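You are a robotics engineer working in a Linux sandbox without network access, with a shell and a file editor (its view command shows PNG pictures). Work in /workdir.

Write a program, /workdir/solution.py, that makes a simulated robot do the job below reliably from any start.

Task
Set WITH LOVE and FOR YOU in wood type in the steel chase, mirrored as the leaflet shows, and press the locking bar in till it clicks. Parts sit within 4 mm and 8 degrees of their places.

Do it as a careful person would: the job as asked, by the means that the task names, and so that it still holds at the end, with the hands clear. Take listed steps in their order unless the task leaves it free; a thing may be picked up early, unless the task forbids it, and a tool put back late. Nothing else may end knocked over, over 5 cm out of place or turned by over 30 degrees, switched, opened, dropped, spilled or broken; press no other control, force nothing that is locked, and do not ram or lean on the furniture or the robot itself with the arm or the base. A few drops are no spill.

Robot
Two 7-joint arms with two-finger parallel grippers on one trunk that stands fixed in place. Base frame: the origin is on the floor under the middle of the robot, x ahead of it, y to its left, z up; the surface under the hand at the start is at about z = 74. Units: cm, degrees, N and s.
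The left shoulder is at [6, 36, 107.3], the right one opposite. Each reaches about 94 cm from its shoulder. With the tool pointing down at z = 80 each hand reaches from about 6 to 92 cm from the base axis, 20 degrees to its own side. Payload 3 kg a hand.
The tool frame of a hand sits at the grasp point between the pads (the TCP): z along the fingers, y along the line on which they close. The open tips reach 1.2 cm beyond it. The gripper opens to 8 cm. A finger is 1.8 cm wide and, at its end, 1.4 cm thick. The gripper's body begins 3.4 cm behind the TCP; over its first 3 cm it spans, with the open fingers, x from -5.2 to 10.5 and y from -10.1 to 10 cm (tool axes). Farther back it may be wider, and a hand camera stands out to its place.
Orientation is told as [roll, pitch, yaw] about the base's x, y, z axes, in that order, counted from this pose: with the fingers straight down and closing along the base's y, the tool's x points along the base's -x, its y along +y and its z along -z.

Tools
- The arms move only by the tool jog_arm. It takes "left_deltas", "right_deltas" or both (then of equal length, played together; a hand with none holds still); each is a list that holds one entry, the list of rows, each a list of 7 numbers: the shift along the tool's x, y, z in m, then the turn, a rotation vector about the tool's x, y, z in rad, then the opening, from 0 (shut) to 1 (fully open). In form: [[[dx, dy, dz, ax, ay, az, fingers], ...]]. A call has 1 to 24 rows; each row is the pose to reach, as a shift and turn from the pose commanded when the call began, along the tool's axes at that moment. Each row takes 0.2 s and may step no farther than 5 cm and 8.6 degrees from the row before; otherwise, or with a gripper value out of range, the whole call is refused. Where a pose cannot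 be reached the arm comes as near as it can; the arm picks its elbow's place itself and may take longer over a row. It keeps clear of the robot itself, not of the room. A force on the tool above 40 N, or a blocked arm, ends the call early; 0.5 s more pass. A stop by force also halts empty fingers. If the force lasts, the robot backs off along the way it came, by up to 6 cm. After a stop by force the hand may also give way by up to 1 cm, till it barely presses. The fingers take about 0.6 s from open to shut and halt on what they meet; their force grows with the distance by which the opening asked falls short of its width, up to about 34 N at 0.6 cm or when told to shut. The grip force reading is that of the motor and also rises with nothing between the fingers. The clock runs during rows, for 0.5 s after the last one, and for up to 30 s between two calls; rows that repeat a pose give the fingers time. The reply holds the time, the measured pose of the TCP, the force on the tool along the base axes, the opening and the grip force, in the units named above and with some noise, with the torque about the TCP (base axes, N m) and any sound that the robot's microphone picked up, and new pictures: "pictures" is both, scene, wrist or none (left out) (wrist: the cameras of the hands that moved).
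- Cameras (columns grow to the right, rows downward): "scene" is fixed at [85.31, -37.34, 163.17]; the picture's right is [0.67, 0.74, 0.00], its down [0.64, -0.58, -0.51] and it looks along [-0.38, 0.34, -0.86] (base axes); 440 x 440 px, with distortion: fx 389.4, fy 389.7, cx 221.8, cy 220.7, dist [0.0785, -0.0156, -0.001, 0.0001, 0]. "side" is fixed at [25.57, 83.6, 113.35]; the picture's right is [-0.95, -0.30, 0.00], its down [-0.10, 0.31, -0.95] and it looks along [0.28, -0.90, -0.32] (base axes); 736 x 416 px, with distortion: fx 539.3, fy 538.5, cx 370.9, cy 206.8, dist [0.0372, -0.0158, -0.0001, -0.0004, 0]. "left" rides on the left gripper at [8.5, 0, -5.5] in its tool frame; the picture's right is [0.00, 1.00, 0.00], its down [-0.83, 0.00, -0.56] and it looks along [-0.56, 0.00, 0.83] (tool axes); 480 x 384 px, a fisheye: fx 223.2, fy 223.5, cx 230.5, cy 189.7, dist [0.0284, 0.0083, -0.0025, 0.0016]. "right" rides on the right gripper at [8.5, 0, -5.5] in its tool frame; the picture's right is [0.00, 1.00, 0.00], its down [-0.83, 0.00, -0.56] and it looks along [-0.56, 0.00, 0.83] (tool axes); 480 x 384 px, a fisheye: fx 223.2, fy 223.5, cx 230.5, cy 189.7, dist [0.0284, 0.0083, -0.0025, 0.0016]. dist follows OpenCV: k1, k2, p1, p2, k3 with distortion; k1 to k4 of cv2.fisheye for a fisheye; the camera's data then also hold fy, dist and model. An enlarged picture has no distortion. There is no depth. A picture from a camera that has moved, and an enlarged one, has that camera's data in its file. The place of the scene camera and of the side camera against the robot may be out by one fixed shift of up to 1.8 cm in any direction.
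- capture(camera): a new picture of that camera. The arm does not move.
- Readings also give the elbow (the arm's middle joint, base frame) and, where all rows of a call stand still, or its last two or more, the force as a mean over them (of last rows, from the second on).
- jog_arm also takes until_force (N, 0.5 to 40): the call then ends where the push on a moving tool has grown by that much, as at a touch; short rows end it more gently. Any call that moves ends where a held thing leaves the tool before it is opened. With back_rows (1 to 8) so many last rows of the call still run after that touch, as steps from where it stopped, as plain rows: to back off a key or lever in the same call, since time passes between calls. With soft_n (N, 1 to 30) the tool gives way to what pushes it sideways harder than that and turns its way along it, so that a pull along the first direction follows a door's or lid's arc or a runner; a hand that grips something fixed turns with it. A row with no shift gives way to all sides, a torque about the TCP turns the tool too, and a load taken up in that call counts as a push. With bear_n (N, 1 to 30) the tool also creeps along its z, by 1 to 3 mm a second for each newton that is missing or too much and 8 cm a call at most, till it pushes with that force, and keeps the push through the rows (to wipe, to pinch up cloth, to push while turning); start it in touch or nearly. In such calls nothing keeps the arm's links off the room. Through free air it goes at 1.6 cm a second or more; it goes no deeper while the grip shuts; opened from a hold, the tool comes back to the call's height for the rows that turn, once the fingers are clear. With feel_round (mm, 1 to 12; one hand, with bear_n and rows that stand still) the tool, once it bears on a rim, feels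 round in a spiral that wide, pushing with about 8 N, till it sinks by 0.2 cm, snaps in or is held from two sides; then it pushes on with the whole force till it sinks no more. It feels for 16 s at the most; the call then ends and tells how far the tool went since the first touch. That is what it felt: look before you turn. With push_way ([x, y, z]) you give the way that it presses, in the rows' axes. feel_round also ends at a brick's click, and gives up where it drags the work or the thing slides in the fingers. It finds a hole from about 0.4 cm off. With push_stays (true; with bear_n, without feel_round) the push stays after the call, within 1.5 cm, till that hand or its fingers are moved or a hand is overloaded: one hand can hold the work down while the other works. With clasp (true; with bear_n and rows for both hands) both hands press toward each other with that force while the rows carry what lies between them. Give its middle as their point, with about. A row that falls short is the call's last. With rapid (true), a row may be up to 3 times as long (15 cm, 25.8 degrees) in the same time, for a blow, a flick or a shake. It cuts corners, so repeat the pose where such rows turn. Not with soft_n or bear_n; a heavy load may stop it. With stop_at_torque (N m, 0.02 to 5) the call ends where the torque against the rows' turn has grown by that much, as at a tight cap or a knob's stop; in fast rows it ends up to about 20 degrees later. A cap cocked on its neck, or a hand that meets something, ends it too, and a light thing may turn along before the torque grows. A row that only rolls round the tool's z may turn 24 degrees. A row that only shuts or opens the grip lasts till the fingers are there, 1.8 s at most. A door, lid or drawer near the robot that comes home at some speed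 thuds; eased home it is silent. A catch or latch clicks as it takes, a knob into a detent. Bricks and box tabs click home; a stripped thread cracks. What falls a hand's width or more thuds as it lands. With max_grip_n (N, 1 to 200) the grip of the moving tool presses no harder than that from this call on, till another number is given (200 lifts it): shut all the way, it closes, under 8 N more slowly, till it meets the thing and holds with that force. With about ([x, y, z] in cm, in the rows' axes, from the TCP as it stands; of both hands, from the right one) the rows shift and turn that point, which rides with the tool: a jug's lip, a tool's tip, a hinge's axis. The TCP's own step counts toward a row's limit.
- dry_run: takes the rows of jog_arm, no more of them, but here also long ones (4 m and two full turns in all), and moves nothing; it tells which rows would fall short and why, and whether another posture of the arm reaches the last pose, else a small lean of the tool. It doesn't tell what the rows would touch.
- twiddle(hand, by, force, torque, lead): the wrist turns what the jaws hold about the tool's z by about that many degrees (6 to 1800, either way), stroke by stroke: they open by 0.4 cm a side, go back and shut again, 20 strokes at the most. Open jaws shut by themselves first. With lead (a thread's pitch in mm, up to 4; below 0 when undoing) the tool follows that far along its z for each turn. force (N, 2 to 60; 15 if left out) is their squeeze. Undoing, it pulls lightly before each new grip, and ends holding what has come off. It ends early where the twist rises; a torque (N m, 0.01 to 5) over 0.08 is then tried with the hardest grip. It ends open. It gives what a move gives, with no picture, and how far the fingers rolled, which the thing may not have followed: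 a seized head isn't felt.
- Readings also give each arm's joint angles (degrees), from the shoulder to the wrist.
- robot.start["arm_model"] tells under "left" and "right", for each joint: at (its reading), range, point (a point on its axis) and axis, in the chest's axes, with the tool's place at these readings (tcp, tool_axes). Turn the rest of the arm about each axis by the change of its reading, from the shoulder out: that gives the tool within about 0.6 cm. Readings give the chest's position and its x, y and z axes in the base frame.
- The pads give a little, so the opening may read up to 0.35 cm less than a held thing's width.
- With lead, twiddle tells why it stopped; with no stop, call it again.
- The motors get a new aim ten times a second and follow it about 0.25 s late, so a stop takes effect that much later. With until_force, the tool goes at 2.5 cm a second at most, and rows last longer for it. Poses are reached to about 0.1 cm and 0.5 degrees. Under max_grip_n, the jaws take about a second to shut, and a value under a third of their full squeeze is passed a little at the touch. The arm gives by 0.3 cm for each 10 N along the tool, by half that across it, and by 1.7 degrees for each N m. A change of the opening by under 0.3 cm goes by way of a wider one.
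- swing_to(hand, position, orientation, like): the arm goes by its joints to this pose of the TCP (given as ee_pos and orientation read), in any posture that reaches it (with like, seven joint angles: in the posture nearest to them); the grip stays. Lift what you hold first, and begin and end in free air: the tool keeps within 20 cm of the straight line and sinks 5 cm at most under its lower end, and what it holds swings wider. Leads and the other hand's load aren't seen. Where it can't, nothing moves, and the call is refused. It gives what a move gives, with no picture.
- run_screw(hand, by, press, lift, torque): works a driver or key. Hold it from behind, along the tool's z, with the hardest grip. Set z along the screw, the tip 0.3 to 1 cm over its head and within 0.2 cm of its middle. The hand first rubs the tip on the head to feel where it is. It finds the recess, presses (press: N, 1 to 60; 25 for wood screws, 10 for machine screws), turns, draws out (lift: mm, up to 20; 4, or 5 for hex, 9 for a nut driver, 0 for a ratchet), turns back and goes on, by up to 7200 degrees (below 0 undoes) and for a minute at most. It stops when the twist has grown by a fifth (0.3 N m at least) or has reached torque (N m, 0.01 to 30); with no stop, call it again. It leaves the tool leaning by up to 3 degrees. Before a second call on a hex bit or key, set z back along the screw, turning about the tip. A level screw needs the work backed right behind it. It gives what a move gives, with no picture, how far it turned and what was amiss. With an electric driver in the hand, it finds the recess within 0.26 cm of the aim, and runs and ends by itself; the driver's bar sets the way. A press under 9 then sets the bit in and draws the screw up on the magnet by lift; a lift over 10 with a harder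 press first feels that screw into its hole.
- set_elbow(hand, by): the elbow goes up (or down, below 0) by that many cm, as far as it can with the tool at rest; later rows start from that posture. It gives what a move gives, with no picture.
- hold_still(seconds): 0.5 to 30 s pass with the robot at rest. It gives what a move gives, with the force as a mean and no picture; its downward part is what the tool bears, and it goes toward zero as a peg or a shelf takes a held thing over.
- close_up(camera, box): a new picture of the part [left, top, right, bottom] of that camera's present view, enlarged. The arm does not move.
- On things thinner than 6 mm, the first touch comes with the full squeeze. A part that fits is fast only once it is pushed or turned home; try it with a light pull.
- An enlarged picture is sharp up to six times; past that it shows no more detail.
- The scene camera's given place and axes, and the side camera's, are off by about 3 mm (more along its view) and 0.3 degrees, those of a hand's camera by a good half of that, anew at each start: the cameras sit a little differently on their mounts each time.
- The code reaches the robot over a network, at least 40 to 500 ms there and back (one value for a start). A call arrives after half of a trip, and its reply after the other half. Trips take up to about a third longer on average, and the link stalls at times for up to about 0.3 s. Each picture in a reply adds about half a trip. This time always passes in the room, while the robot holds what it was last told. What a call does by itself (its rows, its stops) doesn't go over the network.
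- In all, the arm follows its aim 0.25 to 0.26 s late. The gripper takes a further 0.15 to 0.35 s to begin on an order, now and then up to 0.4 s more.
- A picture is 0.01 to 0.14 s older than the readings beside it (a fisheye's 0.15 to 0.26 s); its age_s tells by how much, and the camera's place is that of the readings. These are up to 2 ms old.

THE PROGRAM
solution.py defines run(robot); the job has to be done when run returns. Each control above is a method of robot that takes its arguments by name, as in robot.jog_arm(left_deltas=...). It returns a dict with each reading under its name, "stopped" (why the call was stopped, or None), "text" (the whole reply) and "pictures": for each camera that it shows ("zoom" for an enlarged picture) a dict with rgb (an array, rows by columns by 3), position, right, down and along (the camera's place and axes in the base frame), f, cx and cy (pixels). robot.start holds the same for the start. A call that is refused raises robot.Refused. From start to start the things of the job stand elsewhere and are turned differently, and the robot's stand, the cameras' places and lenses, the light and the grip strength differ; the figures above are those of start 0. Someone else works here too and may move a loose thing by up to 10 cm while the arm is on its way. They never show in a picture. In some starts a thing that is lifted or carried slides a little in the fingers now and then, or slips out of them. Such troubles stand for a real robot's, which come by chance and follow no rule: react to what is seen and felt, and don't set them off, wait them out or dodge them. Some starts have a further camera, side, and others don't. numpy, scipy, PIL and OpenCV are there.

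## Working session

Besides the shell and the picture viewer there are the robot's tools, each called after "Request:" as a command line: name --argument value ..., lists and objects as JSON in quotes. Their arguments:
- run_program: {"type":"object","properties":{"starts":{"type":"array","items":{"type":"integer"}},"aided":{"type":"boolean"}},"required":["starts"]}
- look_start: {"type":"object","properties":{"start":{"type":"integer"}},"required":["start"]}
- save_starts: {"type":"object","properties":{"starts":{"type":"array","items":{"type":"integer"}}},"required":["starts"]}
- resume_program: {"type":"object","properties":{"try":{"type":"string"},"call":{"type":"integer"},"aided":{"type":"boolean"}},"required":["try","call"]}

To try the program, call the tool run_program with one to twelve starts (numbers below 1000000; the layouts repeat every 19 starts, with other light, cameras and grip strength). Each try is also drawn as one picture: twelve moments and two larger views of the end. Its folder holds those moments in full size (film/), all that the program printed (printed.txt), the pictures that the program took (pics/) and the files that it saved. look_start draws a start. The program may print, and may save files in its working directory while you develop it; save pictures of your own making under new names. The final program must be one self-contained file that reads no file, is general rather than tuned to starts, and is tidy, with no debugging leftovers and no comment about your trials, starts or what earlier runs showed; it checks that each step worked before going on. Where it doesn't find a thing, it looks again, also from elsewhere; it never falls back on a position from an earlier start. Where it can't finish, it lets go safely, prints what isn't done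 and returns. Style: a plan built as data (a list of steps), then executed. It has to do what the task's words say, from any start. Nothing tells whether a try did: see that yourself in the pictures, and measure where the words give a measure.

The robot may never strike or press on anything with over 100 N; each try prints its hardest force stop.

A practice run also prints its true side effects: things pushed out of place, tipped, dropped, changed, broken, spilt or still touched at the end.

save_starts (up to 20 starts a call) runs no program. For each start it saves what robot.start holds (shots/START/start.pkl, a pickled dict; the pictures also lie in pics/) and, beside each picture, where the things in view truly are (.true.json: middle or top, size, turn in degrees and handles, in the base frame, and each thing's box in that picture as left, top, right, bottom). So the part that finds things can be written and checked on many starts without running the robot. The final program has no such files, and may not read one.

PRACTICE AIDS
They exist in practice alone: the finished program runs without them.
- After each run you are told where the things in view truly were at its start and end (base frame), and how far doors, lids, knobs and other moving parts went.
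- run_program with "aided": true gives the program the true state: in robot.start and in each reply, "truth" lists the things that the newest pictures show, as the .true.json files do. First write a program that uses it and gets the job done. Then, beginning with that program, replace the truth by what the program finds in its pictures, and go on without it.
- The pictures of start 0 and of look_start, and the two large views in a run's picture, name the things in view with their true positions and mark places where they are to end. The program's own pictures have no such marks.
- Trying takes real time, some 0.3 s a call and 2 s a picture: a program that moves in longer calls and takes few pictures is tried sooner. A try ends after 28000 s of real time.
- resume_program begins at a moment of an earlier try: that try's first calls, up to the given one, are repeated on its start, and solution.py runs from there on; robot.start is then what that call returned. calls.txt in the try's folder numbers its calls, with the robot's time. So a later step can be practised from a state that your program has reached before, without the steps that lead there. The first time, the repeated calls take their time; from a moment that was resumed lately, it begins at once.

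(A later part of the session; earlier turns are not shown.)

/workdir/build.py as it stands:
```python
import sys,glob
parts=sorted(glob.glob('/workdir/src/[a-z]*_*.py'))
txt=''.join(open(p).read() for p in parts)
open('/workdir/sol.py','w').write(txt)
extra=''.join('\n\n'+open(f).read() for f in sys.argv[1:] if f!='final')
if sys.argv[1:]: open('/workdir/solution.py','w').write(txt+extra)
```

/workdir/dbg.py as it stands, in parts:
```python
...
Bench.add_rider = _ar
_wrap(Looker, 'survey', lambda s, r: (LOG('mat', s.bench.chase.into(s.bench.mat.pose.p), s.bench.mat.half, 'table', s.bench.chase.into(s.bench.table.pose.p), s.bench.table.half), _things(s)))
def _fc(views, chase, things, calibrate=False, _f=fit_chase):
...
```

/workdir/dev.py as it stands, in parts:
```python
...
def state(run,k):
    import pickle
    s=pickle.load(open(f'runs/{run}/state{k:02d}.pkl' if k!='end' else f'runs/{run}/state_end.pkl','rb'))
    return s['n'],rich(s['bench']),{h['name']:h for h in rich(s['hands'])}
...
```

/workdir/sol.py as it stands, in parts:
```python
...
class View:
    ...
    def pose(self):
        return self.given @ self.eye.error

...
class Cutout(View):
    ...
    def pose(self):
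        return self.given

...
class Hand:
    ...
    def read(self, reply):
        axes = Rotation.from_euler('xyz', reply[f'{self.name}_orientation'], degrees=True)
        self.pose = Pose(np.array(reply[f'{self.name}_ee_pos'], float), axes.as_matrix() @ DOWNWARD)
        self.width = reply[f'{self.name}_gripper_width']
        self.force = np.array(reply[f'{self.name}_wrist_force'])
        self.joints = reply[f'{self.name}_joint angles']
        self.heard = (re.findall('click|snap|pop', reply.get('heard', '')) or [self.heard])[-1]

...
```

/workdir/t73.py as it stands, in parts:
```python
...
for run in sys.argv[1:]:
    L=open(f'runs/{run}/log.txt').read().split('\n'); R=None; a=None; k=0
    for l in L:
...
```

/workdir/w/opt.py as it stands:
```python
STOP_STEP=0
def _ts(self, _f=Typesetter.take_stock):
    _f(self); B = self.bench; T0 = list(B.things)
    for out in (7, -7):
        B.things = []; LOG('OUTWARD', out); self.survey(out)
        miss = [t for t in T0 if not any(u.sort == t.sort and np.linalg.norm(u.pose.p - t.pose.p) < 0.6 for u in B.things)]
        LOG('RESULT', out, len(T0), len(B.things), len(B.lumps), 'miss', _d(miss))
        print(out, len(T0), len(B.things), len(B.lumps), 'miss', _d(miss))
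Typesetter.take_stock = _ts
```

Request:
run_program --starts '[214,215,216,217,218,219,220,221]'

```text
start 214: the program ran to its end; ended at 315 s after 230 calls; force stops 0; side effects: none; picture: runs/024_start214/film.png
truly, at the start (base frame, cm): spacing bar middle [52.9, 0.5, 75.5], turned -89.0 degrees; letter w block middle [63.8, 25.0, 76.1], turned -179.0 degrees; letter i block middle [43.7, -35.1, 75.2], turned 35.0 degrees; letter t block middle [59.1, -31.5, 75.7], turned -152.0 degrees; letter h block middle [73.0, 7.8, 76.1], turned -106.0 degrees; space block middle [42.1, -17.2, 75.0], turned -57.0 degrees; letter l block middle [67.8, -15.4, 76.1], turned -15.0 degrees; letter o block middle [72.4, -1.6, 76.1], turned 76.0 degrees; letter v block middle [69.1, -35.0, 75.2], turned 85.0 degrees; letter e block middle [69.9, 26.5, 76.1], turned 153.0 degrees; heart block middle [58.1, -35.9, 75.2], turned 32.0 degrees; letter f block middle [75.3, -27.4, 75.2], turned 12.0 degrees; letter o block middle [55.6, 17.4, 76.1], turned -137.0 degrees; letter r block middle [68.7, 37.9, 75.2], turned 38.0 degrees; space block middle [74.5, -35.6, 75.0], turned -10.0 degrees; letter y block middle [43.2, 21.0, 75.2], turned -61.0 degrees
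truly, at the end (base frame, cm): spacing bar middle [52.9, 0.5, 75.5], turned -89.0 degrees; letter w block middle [63.8, 25.0, 76.1], turned -179.0 degrees; letter i block middle [43.7, -35.1, 75.2], turned 35.0 degrees; letter t block middle [59.1, -31.5, 75.7], turned -152.0 degrees; letter h block middle [73.0, 7.8, 76.1], turned -107.0 degrees; space block middle [42.1, -17.2, 75.0], turned -57.0 degrees; letter l block middle [67.8, -15.4, 76.1], turned -15.0 degrees; letter o block middle [72.4, -1.6, 76.1], turned 76.0 degrees; letter v block middle [69.1, -35.0, 75.2], turned 85.0 degrees; letter e block middle [69.9, 26.5, 76.1], turned 153.0 degrees; heart block middle [58.1, -35.9, 75.2], turned 32.0 degrees; letter f block middle [75.3, -27.4, 75.2], turned 12.0 degrees; letter o block middle [55.6, 17.4, 76.1], turned -137.0 degrees; letter r block middle [68.7, 37.9, 75.2], turned 38.0 degrees; space block middle [74.5, -35.6, 75.0], turned -10.0 degrees; letter y block middle [43.2, 21.0, 75.2], turned -61.0 degrees
Traceback (most recent call last):
  File "solution.py", line 2385, in run
    try: _run(_Proxy(robot))
         ~~~~^^^^^^^^^^^^^^^
  File "solution.py", line 2218, in run
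    part()
    ~~~~^^
  File "solution.py", line 2184, in work
    self.take_stock()
    ~~~~~~~~~~~~~~~^^
  File "solution.py", line 2396, in _ts
    B.things = []; LOG('OUTWARD', out); self.survey(out)
                                        ~~~~~~~~~~~^^^^^
  File "solution.py", line 2281, in g
    if after: after(self, r, *a)
              ~~~~~^^^^^^^^^^^^^
TypeError: <lambda>() takes 2 positional arguments but 3 were given

start 215: the program ran to its end; ended at 388 s after 265 calls; force stops 0; side effects: none; picture: runs/024_start215/film.png
truly, at the start (base frame, cm): spacing bar middle [38.6, -0.3, 75.5], turned 97.0 degrees; letter w block middle [59.7, 14.8, 75.7], turned -152.0 degrees; letter i block middle [28.3, -3.2, 75.2], turned 98.0 degrees; letter t block middle [55.4, -32.1, 75.6], turned -26.0 degrees; letter h block middle [38.9, 18.7, 76.1], turned 20.0 degrees; space block middle [37.9, -28.2, 75.9], turned 114.0 degrees; letter l block middle [28.4, -14.3, 75.2], turned 80.0 degrees; letter o block middle [33.1, 26.8, 76.1], turned -7.0 degrees; letter v block middle [28.4, -20.1, 75.2], turned 43.0 degrees; letter e block middle [57.7, 32.8, 75.6], turned 141.0 degrees; heart block middle [33.1, 15.1, 76.1], turned -60.0 degrees; letter f block middle [39.0, -21.4, 76.1], turned 165.0 degrees; letter o block middle [34.7, 34.3, 75.3], turned -177.0 degrees; letter r block middle [47.0, 38.2, 75.2], turned -76.0 degrees; space block middle [49.5, -35.5, 75.0], turned -4.0 degrees; letter y block middle [27.8, 21.2, 75.2], turned -2.0 degrees
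truly, at the end (base frame, cm): spacing bar middle [38.6, -0.3, 75.5], turned 97.0 degrees; letter w block middle [59.7, 14.8, 75.7], turned -152.0 degrees; letter i block middle [28.3, -3.2, 75.2], turned 98.0 degrees; letter t block middle [55.4, -32.1, 75.6], turned -26.0 degrees; letter h block middle [38.9, 18.7, 76.1], turned 20.0 degrees; space block middle [37.9, -28.2, 75.9], turned 114.0 degrees; letter l block middle [28.4, -14.3, 75.2], turned 80.0 degrees; letter o block middle [33.1, 26.8, 76.1], turned -7.0 degrees; letter v block middle [28.4, -20.1, 75.2], turned 43.0 degrees; letter e block middle [57.7, 32.8, 75.6], turned 141.0 degrees; heart block middle [33.1, 15.1, 76.1], turned -60.0 degrees; letter f block middle [39.0, -21.4, 76.1], turned 165.0 degrees; letter o block middle [34.7, 34.3, 75.3], turned -177.0 degrees; letter r block middle [47.0, 38.2, 75.2], turned -76.0 degrees; space block middle [49.5, -35.5, 75.0], turned -4.0 degrees; letter y block middle [27.8, 21.2, 75.2], turned -2.0 degrees
Traceback (most recent call last):
  File "solution.py", line 2385, in run
    try: _run(_Proxy(robot))
         ~~~~^^^^^^^^^^^^^^^
  File "solution.py", line 2218, in run
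    part()
    ~~~~^^
  File "solution.py", line 2184, in work
    self.take_stock()
    ~~~~~~~~~~~~~~~^^
  File "solution.py", line 2396, in _ts
    B.things = []; LOG('OUTWARD', out); self.survey(out)
                                        ~~~~~~~~~~~^^^^^
  File "solution.py", line 2281, in g
    if after: after(self, r, *a)
              ~~~~~^^^^^^^^^^^^^
TypeError: <lambda>() takes 2 positional arguments but 3 were given

start 216: the program ran to its end; ended at 377 s after 305 calls; force stops 0; side effects: none; picture: runs/024_start216/film.png
truly, at the start (base frame, cm): spacing bar middle [52.9, 0.5, 75.5], turned -89.0 degrees; letter w block middle [43.7, 16.0, 75.6], turned 153.0 degrees; letter i block middle [42.9, -24.0, 75.2], turned -77.0 degrees; letter t block middle [75.7, -7.0, 75.0], turned -112.0 degrees; letter h block middle [63.0, 35.1, 75.2], turned 92.0 degrees; space block middle [77.7, -30.5, 75.0], turned -13.0 degrees; letter l block middle [47.1, -18.7, 76.1], turned 130.0 degrees; letter o block middle [47.8, 31.1, 76.1], turned 91.0 degrees; letter v block middle [72.1, -36.3, 75.2], turned -3.0 degrees; letter e block middle [70.9, 26.3, 76.1], turned -72.0 degrees; heart block middle [70.6, 13.9, 76.1], turned -85.0 degrees; letter f block middle [76.1, -0.9, 74.9], turned -15.0 degrees; letter o block middle [54.0, 22.8, 76.1], turned -53.0 degrees; letter r block middle [61.4, 21.2, 76.1], turned -91.0 degrees; space block middle [71.2, -25.4, 75.9], turned 145.0 degrees; letter y block middle [44.0, 25.4, 75.6], turned 120.0 degrees
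truly, at the end (base frame, cm): spacing bar middle [52.9, 0.5, 75.5], turned -89.0 degrees; letter w block middle [43.7, 16.0, 75.6], turned 153.0 degrees; letter i block middle [42.9, -24.0, 75.2], turned -77.0 degrees; letter t block middle [75.7, -7.0, 75.0], turned -112.0 degrees; letter h block middle [63.0, 35.1, 75.2], turned 92.0 degrees; space block middle [77.7, -30.5, 75.0], turned -13.0 degrees; letter l block middle [47.1, -18.7, 76.1], turned 130.0 degrees; letter o block middle [47.8, 31.1, 76.1], turned 91.0 degrees; letter v block middle [72.1, -36.3, 75.2], turned -3.0 degrees; letter e block middle [70.9, 26.3, 76.1], turned -72.0 degrees; heart block middle [70.6, 13.9, 76.1], turned -85.0 degrees; letter f block middle [76.1, -0.9, 74.9], turned -15.0 degrees; letter o block middle [54.0, 22.8, 76.1], turned -53.0 degrees; letter r block middle [61.4, 21.2, 76.1], turned -91.0 degrees; space block middle [71.2, -25.4, 75.9], turned 145.0 degrees; letter y block middle [43.9, 25.4, 75.6], turned 121.0 degrees
Traceback (most recent call last):
  File "solution.py", line 2385, in run
    try: _run(_Proxy(robot))
         ~~~~^^^^^^^^^^^^^^^
  File "solution.py", line 2218, in run
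    part()
    ~~~~^^
  File "solution.py", line 2184, in work
    self.take_stock()
    ~~~~~~~~~~~~~~~^^
  File "solution.py", line 2396, in _ts
    B.things = []; LOG('OUTWARD', out); self.survey(out)
                                        ~~~~~~~~~~~^^^^^
  File "solution.py", line 2281, in g
    if after: after(self, r, *a)
              ~~~~~^^^^^^^^^^^^^
TypeError: <lambda>() takes 2 positional arguments but 3 were given

start 217: the program ran to its end; ended at 360 s after 279 calls; force stops 0; side effects: none; picture: runs/024_start217/film.png
truly, at the start (base frame, cm): spacing bar middle [31.4, 2.1, 74.6], turned -88.0 degrees; letter w block middle [60.1, 19.2, 76.1], turned 112.0 degrees; letter i block middle [32.6, -23.8, 75.2], turned -173.0 degrees; letter t block middle [58.5, -42.3, 75.0], turned -17.0 degrees; letter h block middle [65.4, 11.4, 75.1], turned -143.0 degrees; space block middle [65.8, -22.1, 75.0], turned 142.0 degrees; letter l block middle [43.4, -35.8, 76.1], turned -22.0 degrees; letter o block middle [43.4, 7.2, 76.1], turned -14.0 degrees; letter v block middle [45.7, -23.6, 76.1], turned 18.0 degrees; letter e block middle [65.3, -0.1, 75.2], turned -83.0 degrees; heart block middle [31.5, -15.6, 75.2], turned -35.0 degrees; letter f block middle [47.2, -36.5, 76.1], turned 173.0 degrees; letter o block middle [54.1, 24.4, 75.1], turned -66.0 degrees; letter r block middle [33.1, 20.1, 75.0], turned 92.0 degrees; space block middle [66.9, -34.5, 75.0], turned 129.0 degrees; letter y block middle [45.6, 14.4, 76.1], turned 90.0 degrees
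truly, at the end (base frame, cm): spacing bar middle [31.4, 2.1, 74.6], turned -88.0 degrees; letter w block middle [60.1, 19.2, 76.1], turned 112.0 degrees; letter i block middle [32.6, -23.8, 75.2], turned -173.0 degrees; letter t block middle [58.5, -42.3, 75.0], turned -17.0 degrees; letter h block middle [65.4, 11.4, 75.1], turned -143.0 degrees; space block middle [65.8, -22.1, 75.0], turned 142.0 degrees; letter l block middle [43.4, -35.8, 76.1], turned -22.0 degrees; letter o block middle [43.4, 7.2, 76.1], turned -14.0 degrees; letter v block middle [45.7, -23.6, 76.1], turned 18.0 degrees; letter e block middle [65.3, -0.1, 75.2], turned -83.0 degrees; heart block middle [31.5, -15.6, 75.2], turned -35.0 degrees; letter f block middle [47.2, -36.5, 76.1], turned 173.0 degrees; letter o block middle [54.1, 24.4, 75.1], turned -66.0 degrees; letter r block middle [33.1, 20.1, 75.0], turned 92.0 degrees; space block middle [66.9, -34.5, 75.0], turned 129.0 degrees; letter y block middle [45.6, 14.4, 76.1], turned 90.0 degrees
Traceback (most recent call last):
  File "solution.py", line 2385, in run
    try: _run(_Proxy(robot))
         ~~~~^^^^^^^^^^^^^^^
  File "solution.py", line 2218, in run
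    part()
    ~~~~^^
  File "solution.py", line 2184, in work
    self.take_stock()
    ~~~~~~~~~~~~~~~^^
  File "solution.py", line 2396, in _ts
    B.things = []; LOG('OUTWARD', out); self.survey(out)
                                        ~~~~~~~~~~~^^^^^
  File "solution.py", line 2281, in g
    if after: after(self, r, *a)
              ~~~~~^^^^^^^^^^^^^
TypeError: <lambda>() takes 2 positional arguments but 3 were given

start 218: the program ran to its end; ended at 441 s after 291 calls; force stops 0; side effects: none; picture: runs/024_start218/film.png
truly, at the start (base frame, cm): spacing bar middle [42.9, 0.5, 75.5], turned -89.0 degrees; letter w block middle [64.9, -15.0, 75.6], turned 18.0 degrees; letter i block middle [31.7, 11.9, 75.2], turned 79.0 degrees; letter t block middle [32.2, -21.8, 75.3], turned 93.0 degrees; letter h block middle [43.2, 26.1, 76.1], turned -137.0 degrees; space block middle [53.7, -26.5, 75.9], turned 121.0 degrees; letter l block middle [33.1, -27.4, 74.9], turned -110.0 degrees; letter o block middle [49.4, 33.7, 75.1], turned -122.0 degrees; letter v block middle [59.6, -36.1, 75.2], turned 17.0 degrees; letter e block middle [62.3, -3.7, 76.1], turned 174.0 degrees; heart block middle [66.6, -28.6, 75.2], turned 26.0 degrees; letter f block middle [44.5, -16.5, 76.1], turned 167.0 degrees; letter o block middle [65.4, 24.1, 75.2], turned -23.0 degrees; letter r block middle [36.4, 20.2, 76.1], turned -170.0 degrees; space block middle [45.4, -21.1, 75.9], turned -81.0 degrees; letter y block middle [55.0, 16.0, 76.1], turned 118.0 degrees
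truly, at the end (base frame, cm): spacing bar middle [42.9, 0.5, 75.5], turned -89.0 degrees; letter w block middle [64.9, -15.0, 75.6], turned 18.0 degrees; letter i block middle [31.7, 11.9, 75.2], turned 79.0 degrees; letter t block middle [32.2, -21.8, 75.3], turned 93.0 degrees; letter h block middle [43.2, 26.1, 76.1], turned -137.0 degrees; space block middle [53.7, -26.5, 75.9], turned 121.0 degrees; letter l block middle [33.1, -27.4, 74.9], turned -110.0 degrees; letter o block middle [49.4, 33.7, 75.1], turned -122.0 degrees; letter v block middle [59.6, -36.1, 75.2], turned 17.0 degrees; letter e block middle [62.3, -3.7, 76.1], turned 174.0 degrees; heart block middle [66.6, -28.6, 75.2], turned 26.0 degrees; letter f block middle [44.5, -16.5, 76.1], turned 167.0 degrees; letter o block middle [65.4, 24.1, 75.2], turned -23.0 degrees; letter r block middle [36.4, 20.2, 76.1], turned -170.0 degrees; space block middle [45.4, -21.1, 75.9], turned -81.0 degrees; letter y block middle [55.0, 16.0, 76.1], turned 118.0 degrees
Traceback (most recent call last):
  File "solution.py", line 2385, in run
    try: _run(_Proxy(robot))
         ~~~~^^^^^^^^^^^^^^^
  File "solution.py", line 2218, in run
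    part()
    ~~~~^^
  File "solution.py", line 2184, in work
    self.take_stock()
    ~~~~~~~~~~~~~~~^^
  File "solution.py", line 2396, in _ts
    B.things = []; LOG('OUTWARD', out); self.survey(out)
                                        ~~~~~~~~~~~^^^^^
  File "solution.py", line 2281, in g
    if after: after(self, r, *a)
              ~~~~~^^^^^^^^^^^^^
TypeError: <lambda>() takes 2 positional arguments but 3 were given

start 219: the program ran to its end; ended at 396 s after 253 calls; force stops 0; side effects: none; picture: runs/024_start219/film.png
truly, at the start (base frame, cm): spacing bar middle [44.5, -2.2, 75.5], turned 93.0 degrees; letter w block middle [33.3, 15.6, 75.2], turned -57.0 degrees; letter i block middle [59.2, -33.6, 75.2], turned -99.0 degrees; letter t block middle [67.3, -26.7, 75.2], turned 7.0 degrees; letter h block middle [57.2, 35.9, 75.2], turned 2.0 degrees; space block middle [32.5, 8.7, 75.0], turned 172.0 degrees; letter l block middle [47.8, -23.5, 76.1], turned 161.0 degrees; letter o block middle [55.3, 13.8, 76.1], turned -18.0 degrees; letter v block middle [36.6, -34.7, 75.2], turned -5.0 degrees; letter e block middle [40.0, 26.1, 76.1], turned -24.0 degrees; heart block middle [33.4, -22.2, 75.2], turned 149.0 degrees; letter f block middle [66.7, -4.5, 75.3], turned 89.0 degrees; letter o block middle [32.6, 28.3, 75.1], turned -165.0 degrees; letter r block middle [65.0, 30.0, 75.0], turned -175.0 degrees; space block middle [61.6, 2.0, 75.9], turned 157.0 degrees; letter y block middle [35.5, 36.4, 75.2], turned 14.0 degrees
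truly, at the end (base frame, cm): spacing bar middle [44.5, -2.2, 75.5], turned 93.0 degrees; letter w block middle [33.3, 15.6, 75.2], turned -57.0 degrees; letter i block middle [59.2, -33.6, 75.2], turned -99.0 degrees; letter t block middle [67.3, -26.7, 75.2], turned 7.0 degrees; letter h block middle [57.2, 35.9, 75.2], turned 2.0 degrees; space block middle [32.5, 8.7, 75.0], turned 172.0 degrees; letter l block middle [47.8, -23.5, 76.1], turned 161.0 degrees; letter o block middle [55.3, 13.8, 76.1], turned -18.0 degrees; letter v block middle [36.6, -34.7, 75.2], turned -5.0 degrees; letter e block middle [40.0, 26.1, 76.1], turned -24.0 degrees; heart block middle [33.4, -22.2, 75.2], turned 149.0 degrees; letter f block middle [66.7, -4.5, 75.3], turned 89.0 degrees; letter o block middle [32.6, 28.3, 75.1], turned -165.0 degrees; letter r block middle [65.0, 30.0, 75.0], turned -175.0 degrees; space block middle [61.6, 2.0, 75.9], turned 157.0 degrees; letter y block middle [35.5, 36.4, 75.2], turned 14.0 degrees
Traceback (most recent call last):
  File "solution.py", line 2385, in run
    try: _run(_Proxy(robot))
         ~~~~^^^^^^^^^^^^^^^
  File "solution.py", line 2218, in run
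    part()
    ~~~~^^
  File "solution.py", line 2184, in work
    self.take_stock()
    ~~~~~~~~~~~~~~~^^
  File "solution.py", line 2396, in _ts
    B.things = []; LOG('OUTWARD', out); self.survey(out)
                                        ~~~~~~~~~~~^^^^^
  File "solution.py", line 2281, in g
    if after: after(self, r, *a)
              ~~~~~^^^^^^^^^^^^^
TypeError: <lambda>() takes 2 positional arguments but 3 were given

start 220: the program ran to its end; ended at 280 s after 207 calls; force stops 0; side effects: none; picture: runs/024_start220/film.png
truly, at the start (base frame, cm): spacing bar middle [47.9, -4.5, 75.5], turned -89.0 degrees; letter w block middle [37.4, 7.1, 75.2], turned -31.0 degrees; letter i block middle [48.5, -34.0, 76.1], turned 83.0 degrees; letter t block middle [60.3, -38.8, 75.3], turned -176.0 degrees; letter h block middle [49.5, 22.5, 76.1], turned -126.0 degrees; space block middle [40.7, -21.7, 75.9], turned -74.0 degrees; letter l block middle [53.8, -31.4, 76.1], turned -22.0 degrees; letter o block middle [66.1, 20.7, 76.1], turned -127.0 degrees; letter v block middle [70.0, -20.1, 75.2], turned 15.0 degrees; letter e block middle [37.9, -1.7, 75.2], turned 22.0 degrees; heart block middle [67.1, 6.8, 76.1], turned -162.0 degrees; letter f block middle [67.7, -29.0, 76.1], turned 147.0 degrees; letter o block middle [41.3, 30.6, 75.2], turned -105.0 degrees; letter r block middle [51.8, 31.1, 75.2], turned -159.0 degrees; space block middle [37.8, -26.6, 75.0], turned -143.0 degrees; letter y block middle [72.3, 23.8, 75.2], turned -121.0 degrees
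truly, at the end (base frame, cm): spacing bar middle [47.9, -4.5, 75.5], turned -89.0 degrees; letter w block middle [37.4, 7.1, 75.2], turned -31.0 degrees; letter i block middle [48.5, -34.0, 76.1], turned 83.0 degrees; letter t block middle [60.3, -38.8, 75.3], turned -176.0 degrees; letter h block middle [49.5, 22.5, 76.1], turned -126.0 degrees; space block middle [40.7, -21.7, 75.9], turned -74.0 degrees; letter l block middle [53.8, -31.4, 76.1], turned -22.0 degrees; letter o block middle [66.1, 20.7, 76.1], turned -127.0 degrees; letter v block middle [70.0, -20.1, 75.2], turned 15.0 degrees; letter e block middle [37.9, -1.7, 75.2], turned 22.0 degrees; heart block middle [67.1, 6.8, 76.1], turned -162.0 degrees; letter f block middle [67.7, -29.0, 76.1], turned 147.0 degrees; letter o block middle [41.3, 30.6, 75.2], turned -105.0 degrees; letter r block middle [51.8, 31.1, 75.2], turned -159.0 degrees; space block middle [37.8, -26.6, 75.0], turned -143.0 degrees; letter y block middle [72.3, 23.8, 75.2], turned -121.0 degrees
Traceback (most recent call last):
  File "solution.py", line 2385, in run
    try: _run(_Proxy(robot))
         ~~~~^^^^^^^^^^^^^^^
  File "solution.py", line 2218, in run
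    part()
    ~~~~^^
  File "solution.py", line 2184, in work
    self.take_stock()
    ~~~~~~~~~~~~~~~^^
  File "solution.py", line 2396, in _ts
    B.things = []; LOG('OUTWARD', out); self.survey(out)
                                        ~~~~~~~~~~~^^^^^
  File "solution.py", line 2281, in g
    if after: after(self, r, *a)
              ~~~~~^^^^^^^^^^^^^
TypeError: <lambda>() takes 2 positional arguments but 3 were given

start 221: the program ran to its end; ended at 382 s after 305 calls; force stops 0; side effects: none; picture: runs/024_start221/film.png
truly, at the start (base frame, cm): spacing bar middle [47.7, 7.5, 75.5], turned 101.0 degrees; letter w block middle [58.7, 37.2, 75.2], turned -151.0 degrees; letter i block middle [37.3, 2.3, 75.2], turned -56.0 degrees; letter t block middle [50.3, -15.6, 76.1], turned 133.0 degrees; letter h block middle [71.4, 26.2, 75.1], turned 6.0 degrees; space block middle [35.9, -2.0, 75.0], turned 0.0 degrees; letter l block middle [67.6, -17.3, 76.1], turned 135.0 degrees; letter o block middle [70.4, 8.3, 75.2], turned 179.0 degrees; letter v block middle [64.1, -24.4, 76.1], turned 50.0 degrees; letter e block middle [70.7, 4.4, 75.2], turned 80.0 degrees; heart block middle [62.8, -36.8, 75.2], turned 31.0 degrees; letter f block middle [70.6, -5.4, 74.9], turned 46.0 degrees; letter o block middle [37.8, 13.8, 75.2], turned -179.0 degrees; letter r block middle [36.8, 21.7, 75.2], turned 162.0 degrees; space block middle [70.4, -11.7, 75.0], turned 51.0 degrees; letter y block middle [40.9, 26.4, 76.1], turned 35.0 degrees
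truly, at the end (base frame, cm): spacing bar middle [47.7, 7.5, 75.5], turned 101.0 degrees; letter w block middle [58.7, 37.2, 75.2], turned -151.0 degrees; letter i block middle [37.3, 2.3, 75.2], turned -56.0 degrees; letter t block middle [50.3, -15.6, 76.1], turned 133.0 degrees; letter h block middle [71.4, 26.2, 75.1], turned 6.0 degrees; space block middle [35.9, -2.0, 75.0], turned 0.0 degrees; letter l block middle [67.6, -17.3, 76.1], turned 135.0 degrees; letter o block middle [70.4, 8.3, 75.2], turned 179.0 degrees; letter v block middle [64.1, -24.4, 76.1], turned 50.0 degrees; letter e block middle [70.7, 4.4, 75.2], turned 80.0 degrees; heart block middle [62.8, -36.8, 75.2], turned 31.0 degrees; letter f block middle [70.6, -5.4, 74.9], turned 46.0 degrees; letter o block middle [37.8, 13.8, 75.2], turned -179.0 degrees; letter r block middle [36.8, 21.7, 75.2], turned 162.0 degrees; space block middle [70.4, -11.7, 75.0], turned 51.0 degrees; letter y block middle [40.9, 26.4, 76.1], turned 35.0 degrees
Traceback (most recent call last):
  File "solution.py", line 2385, in run
    try: _run(_Proxy(robot))
         ~~~~^^^^^^^^^^^^^^^
  File "solution.py", line 2218, in run
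    part()
    ~~~~^^
  File "solution.py", line 2184, in work
    self.take_stock()
    ~~~~~~~~~~~~~~~^^
  File "solution.py", line 2396, in _ts
    B.things = []; LOG('OUTWARD', out); self.survey(out)
                                        ~~~~~~~~~~~^^^^^
  File "solution.py", line 2281, in g
    if after: after(self, r, *a)
              ~~~~~^^^^^^^^^^^^^
TypeError: <lambda>() takes 2 positional arguments but 3 were given
```

```bash
cd /workdir; sed -i "s/_wrap(Looker, 'survey', lambda s, r: /_wrap(Looker, 'survey', lambda s, r, *a: /" dbg.py; python3 build.py
cat > t74.py <<'EOF'
from dev import *
import re
for run in sys.argv[1:]:
    L=open(f'runs/{run}/log.txt').read().split('OUTWARD')[0]; L=L[L.rindex(' mat '):]
    first=[(m[1].strip(),np.array(m[2].split(),float)) for m in re.finditer(r'\] +([\w ]+)@\[([^\]]+)\]',L)]
    B=state(run,'end')[1]
    print(run,len(first),len(B.things),len(B.lumps),'miss',[(s,p) for s,p in first if not any(t.sort==s and np.linalg.norm(t.pose.p-p)<0.6 for t in B.things)],'new',[(t.sort,t.pose.p.round(1)) for t in B.things if not any(t.sort==s and np.linalg.norm(t.pose.p-p)<0.6 for s,p in first)])
EOF
python3 t74.py 024_start21{4..9} 024_start22{0,1}; grep -c dry runs/024_*/log.txt | tr '\n' ' '
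```

```text
024_start214 22 22 0 miss [] new []
024_start215 22 22 0 miss [] new []
024_start216 22 22 0 miss [('R', array([41.95,  9.79, 75.06])), ('O', array([76.27, 19.53, 75.25]))] new [('U', array([42. ,  9.8, 75.1])), ('R', array([76.3, 19.5, 75.3]))]
024_start217 22 22 0 miss [('R', array([65.35, 11.36, 75.06]))] new [('H', array([65.4, 11.4, 75.1]))]
024_start218 22 22 0 miss [('H', array([43.18, 26.18, 75.97]))] new [('R', array([43.2, 26.2, 76. ]))]
024_start219 22 22 0 miss [] new []
024_start220 22 22 0 miss [] new []
024_start221 22 22 0 miss [('R', array([71.28, 26.14, 75.07]))] new [('H', array([71.3, 26.1, 75.1]))]
runs/024_start214/log.txt:1 runs/024_start215/log.txt:0 runs/024_start216/log.txt:1 runs/024_start217/log.txt:1 runs/024_start218/log.txt:2 runs/024_start219/log.txt:2 runs/024_start220/log.txt:0 runs/024_start221/log.txt:0 
```

```bash
cd /workdir; grep -h "43\.[12][0-9]* *26\.[12]" runs/024_start218/log.txt | cut -c1-200; grep -h "41\.9[0-9]* *9\.[78]\|76\.[23][0-9]* *19\.[45]\|42\.0[0-9]* *9\.[78]" runs/024_start216/log.txt | cut -c1-220;  grep -h "65\.[34][0-9]* *11\.[34]" runs/024_start217/log.txt | cut -c1-220; grep -h "71\.[23][0-9]* *26\.[12]" runs/024_start221/log.txt | cut -c1-220
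```

```text
[ 165  248.2]      H@[43.18 26.18 75.97] tilt0 yaw-137.6
[ 136  173.1]  > study R@[76.22 19.42 75.25] tilt90 yaw73.2 rivR(1),Y(1),Y(1),heart(1),heart(1)
[ 149  186.8]  = [O@[76.27 19.53 75.25] tilt90 yaw72.4 rivU(1),R(1),R(1),U(1)] mf 0.07
[ 161  201.2]      R@[41.95  9.79 75.06] tilt0 yaw158.2
[ 161  201.2]      O@[76.27 19.53 75.25] tilt90 yaw72.4 rivU(1),R(1),R(1),U(1)
[ 254  313.5]  > study U@[42.01  9.88 75.06] tilt0 yaw156.9 rivO(1)
[ 268  333.6]  = [U@[41.99  9.81 75.06] tilt0 yaw155.9] mf 0.11
[ 280  349.1]  > study Y@[76.24 19.46 75.25] tilt90 yaw-107.0 rivY(1),R(1),R(1),heart(1),heart(1),heart(0)
[ 293  363.1]  = [R@[76.28 19.46 75.25] tilt90 yaw73.3 rivO(1),R(1),U(1),U(1)] mf 0.06
[ 120  145.3]  > study T@[65.32 11.36 75.02] tilt90 yaw-178.3 rivS(1),T(1),R(1),Y(1),R(1)
[ 135  167.3]  = [R@[65.35 11.36 75.06] tilt90 yaw-7.9 rivH(1),U(1),U(1),R(1),V(1)] mf 0.04
[ 162  208.4]      R@[65.35 11.36 75.06] tilt90 yaw-7.9 rivH(1),U(1),U(1),R(1),V(1)
[ 238  299.9]  > study R@[65.32 11.39 75.07] tilt90 yaw21.2 rivR(1),S(1),Y(1),T(1)
[ 253  321.7]  = [H@[65.36 11.36 75.11] tilt90 yaw-23.3 rivR(1),R(1),U(1),U(1),V(1)] mf 0.04
[ 184  230.2]  = [R@[71.28 26.14 75.07] tilt90 yaw55.6 rivR(1),H(1),U(1),U(1),O(1)] mf 0.05
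[ 184  230.2]      R@[71.28 26.14 75.07] tilt90 yaw55.6 rivR(1),H(1),U(1),U(1),O(1)
[ 305  381.5]  = [H@[71.29 26.13 75.11] tilt90 yaw-35.6 rivR(1),R(1),U(1),O(1),U(1)] mf 0.04
```

```bash
cd /workdir; sed -i 's/for out in (7, -7):/for out in (-7,):/' w/opt.py; python3 build.py dbg.py w/opt.py; grep -n "_wrap(Looker, 'survey'" solution.py | cut -c1-80
```

```text
2302:_wrap(Looker, 'survey', lambda s, r, *a: (LOG('mat', s.bench.chase.into(s.b
```

Request:
run_program --starts '[222,223,224,225]'

```text
start 222: the program ran to its end; ended at 294 s after 206 calls; force stops 0; side effects: none; picture: runs/025_start222/film.png
truly, at the start (base frame, cm): spacing bar middle [47.9, -4.5, 75.5], turned -89.0 degrees; letter w block middle [45.4, 21.7, 76.1], turned -136.0 degrees; letter i block middle [61.8, -28.5, 76.1], turned 14.0 degrees; letter t block middle [58.3, -33.2, 76.1], turned 106.0 degrees; letter h block middle [38.0, 27.5, 75.2], turned -147.0 degrees; space block middle [41.6, -40.0, 75.0], turned -36.0 degrees; letter l block middle [70.0, -34.0, 75.2], turned 14.0 degrees; letter o block middle [70.5, 0.5, 75.2], turned 41.0 degrees; letter v block middle [53.3, -21.0, 76.1], turned -24.0 degrees; letter e block middle [50.1, 30.1, 75.2], turned 55.0 degrees; heart block middle [48.6, -17.5, 76.1], turned 77.0 degrees; letter f block middle [45.3, -22.3, 76.1], turned -123.0 degrees; letter o block middle [61.4, 12.3, 76.1], turned -84.0 degrees; letter r block middle [70.9, 22.5, 75.2], turned 122.0 degrees; space block middle [36.1, -33.6, 75.0], turned -76.0 degrees; letter y block middle [37.8, 14.3, 75.2], turned -172.0 degrees
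truly, at the end (base frame, cm): spacing bar middle [47.9, -4.5, 75.5], turned -89.0 degrees; letter w block middle [45.4, 21.7, 76.1], turned -136.0 degrees; letter i block middle [61.8, -28.5, 76.1], turned 14.0 degrees; letter t block middle [58.3, -33.2, 76.1], turned 106.0 degrees; letter h block middle [38.0, 27.5, 75.2], turned -147.0 degrees; space block middle [41.6, -40.0, 75.0], turned -36.0 degrees; letter l block middle [70.0, -34.0, 75.2], turned 14.0 degrees; letter o block middle [70.5, 0.5, 75.2], turned 41.0 degrees; letter v block middle [53.3, -21.0, 76.1], turned -24.0 degrees; letter e block middle [50.1, 30.1, 75.2], turned 55.0 degrees; heart block middle [48.6, -17.5, 76.1], turned 77.0 degrees; letter f block middle [45.3, -22.3, 76.1], turned -123.0 degrees; letter o block middle [61.4, 12.3, 76.1], turned -84.0 degrees; letter r block middle [70.9, 22.5, 75.2], turned 122.0 degrees; space block middle [36.1, -33.6, 75.0], turned -76.0 degrees; letter y block middle [37.8, 14.3, 75.2], turned -172.0 degrees
-7 22 22 0 miss []
Trouble: dev stop.
Not in place: spacing bar, W, I, T, H, space, L, O, V, E, heart, F, O, R, space, Y, O, U, heart, locking bar.

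start 223: the program ran to its end; ended at 398 s after 235 calls; force stops 0; side effects: none; picture: runs/025_start223/film.png
truly, at the start (base frame, cm): spacing bar middle [42.9, 0.5, 75.5], turned -89.0 degrees; letter w block middle [33.3, 19.4, 75.2], turned -5.0 degrees; letter i block middle [61.9, 5.7, 76.1], turned 109.0 degrees; letter t block middle [56.4, -37.1, 75.2], turned 158.0 degrees; letter h block middle [47.4, 34.3, 75.1], turned -119.0 degrees; space block middle [38.4, -34.0, 75.0], turned -25.0 degrees; letter l block middle [44.0, -28.7, 76.1], turned 39.0 degrees; letter o block middle [66.3, 26.7, 75.2], turned 153.0 degrees; letter v block middle [69.3, -25.4, 75.2], turned 175.0 degrees; letter e block middle [66.4, -9.5, 75.3], turned -106.0 degrees; heart block middle [32.8, -9.1, 75.2], turned 20.0 degrees; letter f block middle [31.6, 7.7, 75.2], turned 12.0 degrees; letter o block middle [31.5, 0.5, 75.2], turned 108.0 degrees; letter r block middle [36.1, 27.4, 76.1], turned -120.0 degrees; space block middle [39.3, -12.8, 75.9], turned -96.0 degrees; letter y block middle [55.3, 15.2, 76.1], turned -2.0 degrees
truly, at the end (base frame, cm): spacing bar middle [42.9, 0.5, 75.5], turned -89.0 degrees; letter w block middle [33.3, 19.4, 75.2], turned -5.0 degrees; letter i block middle [61.9, 5.7, 76.1], turned 109.0 degrees; letter t block middle [56.4, -37.1, 75.2], turned 158.0 degrees; letter h block middle [47.4, 34.3, 75.1], turned -119.0 degrees; space block middle [38.4, -34.0, 75.0], turned -25.0 degrees; letter l block middle [44.0, -28.7, 76.1], turned 39.0 degrees; letter o block middle [66.3, 26.7, 75.2], turned 153.0 degrees; letter v block middle [69.3, -25.4, 75.2], turned 175.0 degrees; letter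 e block middle [66.4, -9.5, 75.3], turned -106.0 degrees; heart block middle [32.8, -9.1, 75.2], turned 20.0 degrees; letter f block middle [31.6, 7.7, 75.2], turned 12.0 degrees; letter o block middle [31.5, 0.5, 75.2], turned 108.0 degrees; letter r block middle [36.1, 27.4, 76.1], turned -120.0 degrees; space block middle [39.3, -12.8, 75.9], turned -96.0 degrees; letter y block middle [55.3, 15.2, 76.1], turned -2.0 degrees
-7 22 22 0 miss []
Trouble: dev stop.
Not in place: spacing bar, W, I, T, H, space, L, O, V, E, heart, F, O, R, space, Y, O, U, heart, locking bar.

start 224: the program ran to its end; ended at 264 s after 218 calls; force stops 0; side effects: none; picture: runs/025_start224/film.png
truly, at the start (base frame, cm): spacing bar middle [41.9, -11.2, 75.5], turned -89.0 degrees; letter w block middle [60.1, 22.1, 76.1], turned -45.0 degrees; letter i block middle [64.9, -16.5, 74.6], turned -49.0 degrees; letter t block middle [55.6, -38.3, 75.0], turned 104.0 degrees; letter h block middle [43.4, 23.3, 76.1], turned -24.0 degrees; space block middle [39.2, -26.5, 75.9], turned 125.0 degrees; letter l block middle [45.4, -40.9, 75.2], turned 9.0 degrees; letter o block middle [65.4, 12.3, 75.2], turned -118.0 degrees; letter v block middle [31.6, -18.8, 75.2], turned -65.0 degrees; letter e block middle [44.9, 12.6, 76.1], turned 8.0 degrees; heart block middle [36.3, -39.8, 75.2], turned -140.0 degrees; letter f block middle [74.5, -30.5, 75.2], turned 78.0 degrees; letter o block middle [39.7, 31.7, 75.2], turned -90.0 degrees; letter r block middle [54.3, 11.5, 76.1], turned 68.0 degrees; space block middle [39.2, -32.7, 75.9], turned 59.0 degrees; letter y block middle [44.3, 31.3, 75.2], turned -171.0 degrees
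truly, at the end (base frame, cm): spacing bar middle [41.9, -11.2, 75.5], turned -89.0 degrees; letter w block middle [60.1, 22.1, 76.1], turned -45.0 degrees; letter i block middle [64.9, -16.5, 74.6], turned -49.0 degrees; letter t block middle [55.6, -38.3, 75.0], turned 104.0 degrees; letter h block middle [43.4, 23.3, 76.1], turned -24.0 degrees; space block middle [39.2, -26.5, 75.9], turned 125.0 degrees; letter l block middle [45.4, -40.9, 75.2], turned 9.0 degrees; letter o block middle [65.4, 12.3, 75.2], turned -118.0 degrees; letter v block middle [31.6, -18.8, 75.2], turned -65.0 degrees; letter e block middle [44.9, 12.6, 76.1], turned 8.0 degrees; heart block middle [36.3, -39.8, 75.2], turned -140.0 degrees; letter f block middle [74.5, -30.5, 75.2], turned 78.0 degrees; letter o block middle [39.7, 31.7, 75.2], turned -90.0 degrees; letter r block middle [54.3, 11.5, 76.1], turned 68.0 degrees; space block middle [39.2, -32.7, 75.9], turned 59.0 degrees; letter y block middle [44.3, 31.3, 75.2], turned -171.0 degrees
-7 22 21 0 miss [F@[ 74.34 -30.57  75.06] tilt0 yaw78.0]
Trouble: dev stop.
Not in place: spacing bar, W, I, T, H, space, L, O, V, E, heart, F, O, R, space, Y, O, U, heart, locking bar.

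start 225: the program ran to its end; ended at 273 s after 206 calls; force stops 0; side effects: none; picture: runs/025_start225/film.png
truly, at the start (base frame, cm): spacing bar middle [40.2, -2.3, 75.5], turned 89.0 degrees; letter w block middle [52.7, -14.5, 76.1], turned 176.0 degrees; letter i block middle [34.8, -19.5, 76.1], turned -96.0 degrees; letter t block middle [34.6, -34.1, 75.2], turned -100.0 degrees; letter h block middle [60.7, 12.4, 75.2], turned -51.0 degrees; space block middle [55.1, -24.5, 75.9], turned 162.0 degrees; letter l block middle [48.7, -28.0, 76.1], turned -132.0 degrees; letter o block middle [57.4, -0.4, 76.1], turned -152.0 degrees; letter v block middle [54.6, -36.0, 75.2], turned -123.0 degrees; letter e block middle [31.5, 26.9, 76.1], turned -68.0 degrees; heart block middle [28.4, -11.1, 75.2], turned -44.0 degrees; letter f block middle [27.4, -16.3, 75.2], turned -152.0 degrees; letter o block middle [40.6, 36.9, 75.2], turned -148.0 degrees; letter r block middle [57.0, 28.3, 76.1], turned -113.0 degrees; space block middle [61.5, -21.7, 75.0], turned 3.0 degrees; letter y block middle [62.7, 26.5, 75.2], turned 48.0 degrees
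truly, at the end (base frame, cm): spacing bar middle [40.2, -2.3, 75.5], turned 89.0 degrees; letter w block middle [52.7, -14.5, 76.1], turned 176.0 degrees; letter i block middle [34.8, -19.5, 76.1], turned -96.0 degrees; letter t block middle [34.6, -34.1, 75.2], turned -100.0 degrees; letter h block middle [60.7, 12.4, 75.2], turned -51.0 degrees; space block middle [55.1, -24.5, 75.9], turned 162.0 degrees; letter l block middle [48.7, -28.0, 76.1], turned -132.0 degrees; letter o block middle [57.4, -0.4, 76.1], turned -152.0 degrees; letter v block middle [54.6, -36.0, 75.2], turned -123.0 degrees; letter e block middle [31.5, 26.9, 76.1], turned -68.0 degrees; heart block middle [28.4, -11.1, 75.2], turned -44.0 degrees; letter f block middle [27.4, -16.3, 75.2], turned -152.0 degrees; letter o block middle [40.6, 36.9, 75.2], turned -148.0 degrees; letter r block middle [57.0, 28.3, 76.1], turned -113.0 degrees; space block middle [61.5, -21.7, 75.0], turned 3.0 degrees; letter y block middle [62.7, 26.5, 75.2], turned 48.0 degrees
-7 22 22 0 miss []
Trouble: dev stop.
Not in place: spacing bar, W, I, T, H, space, L, O, V, E, heart, F, O, R, space, Y, O, U, heart, locking bar.
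```

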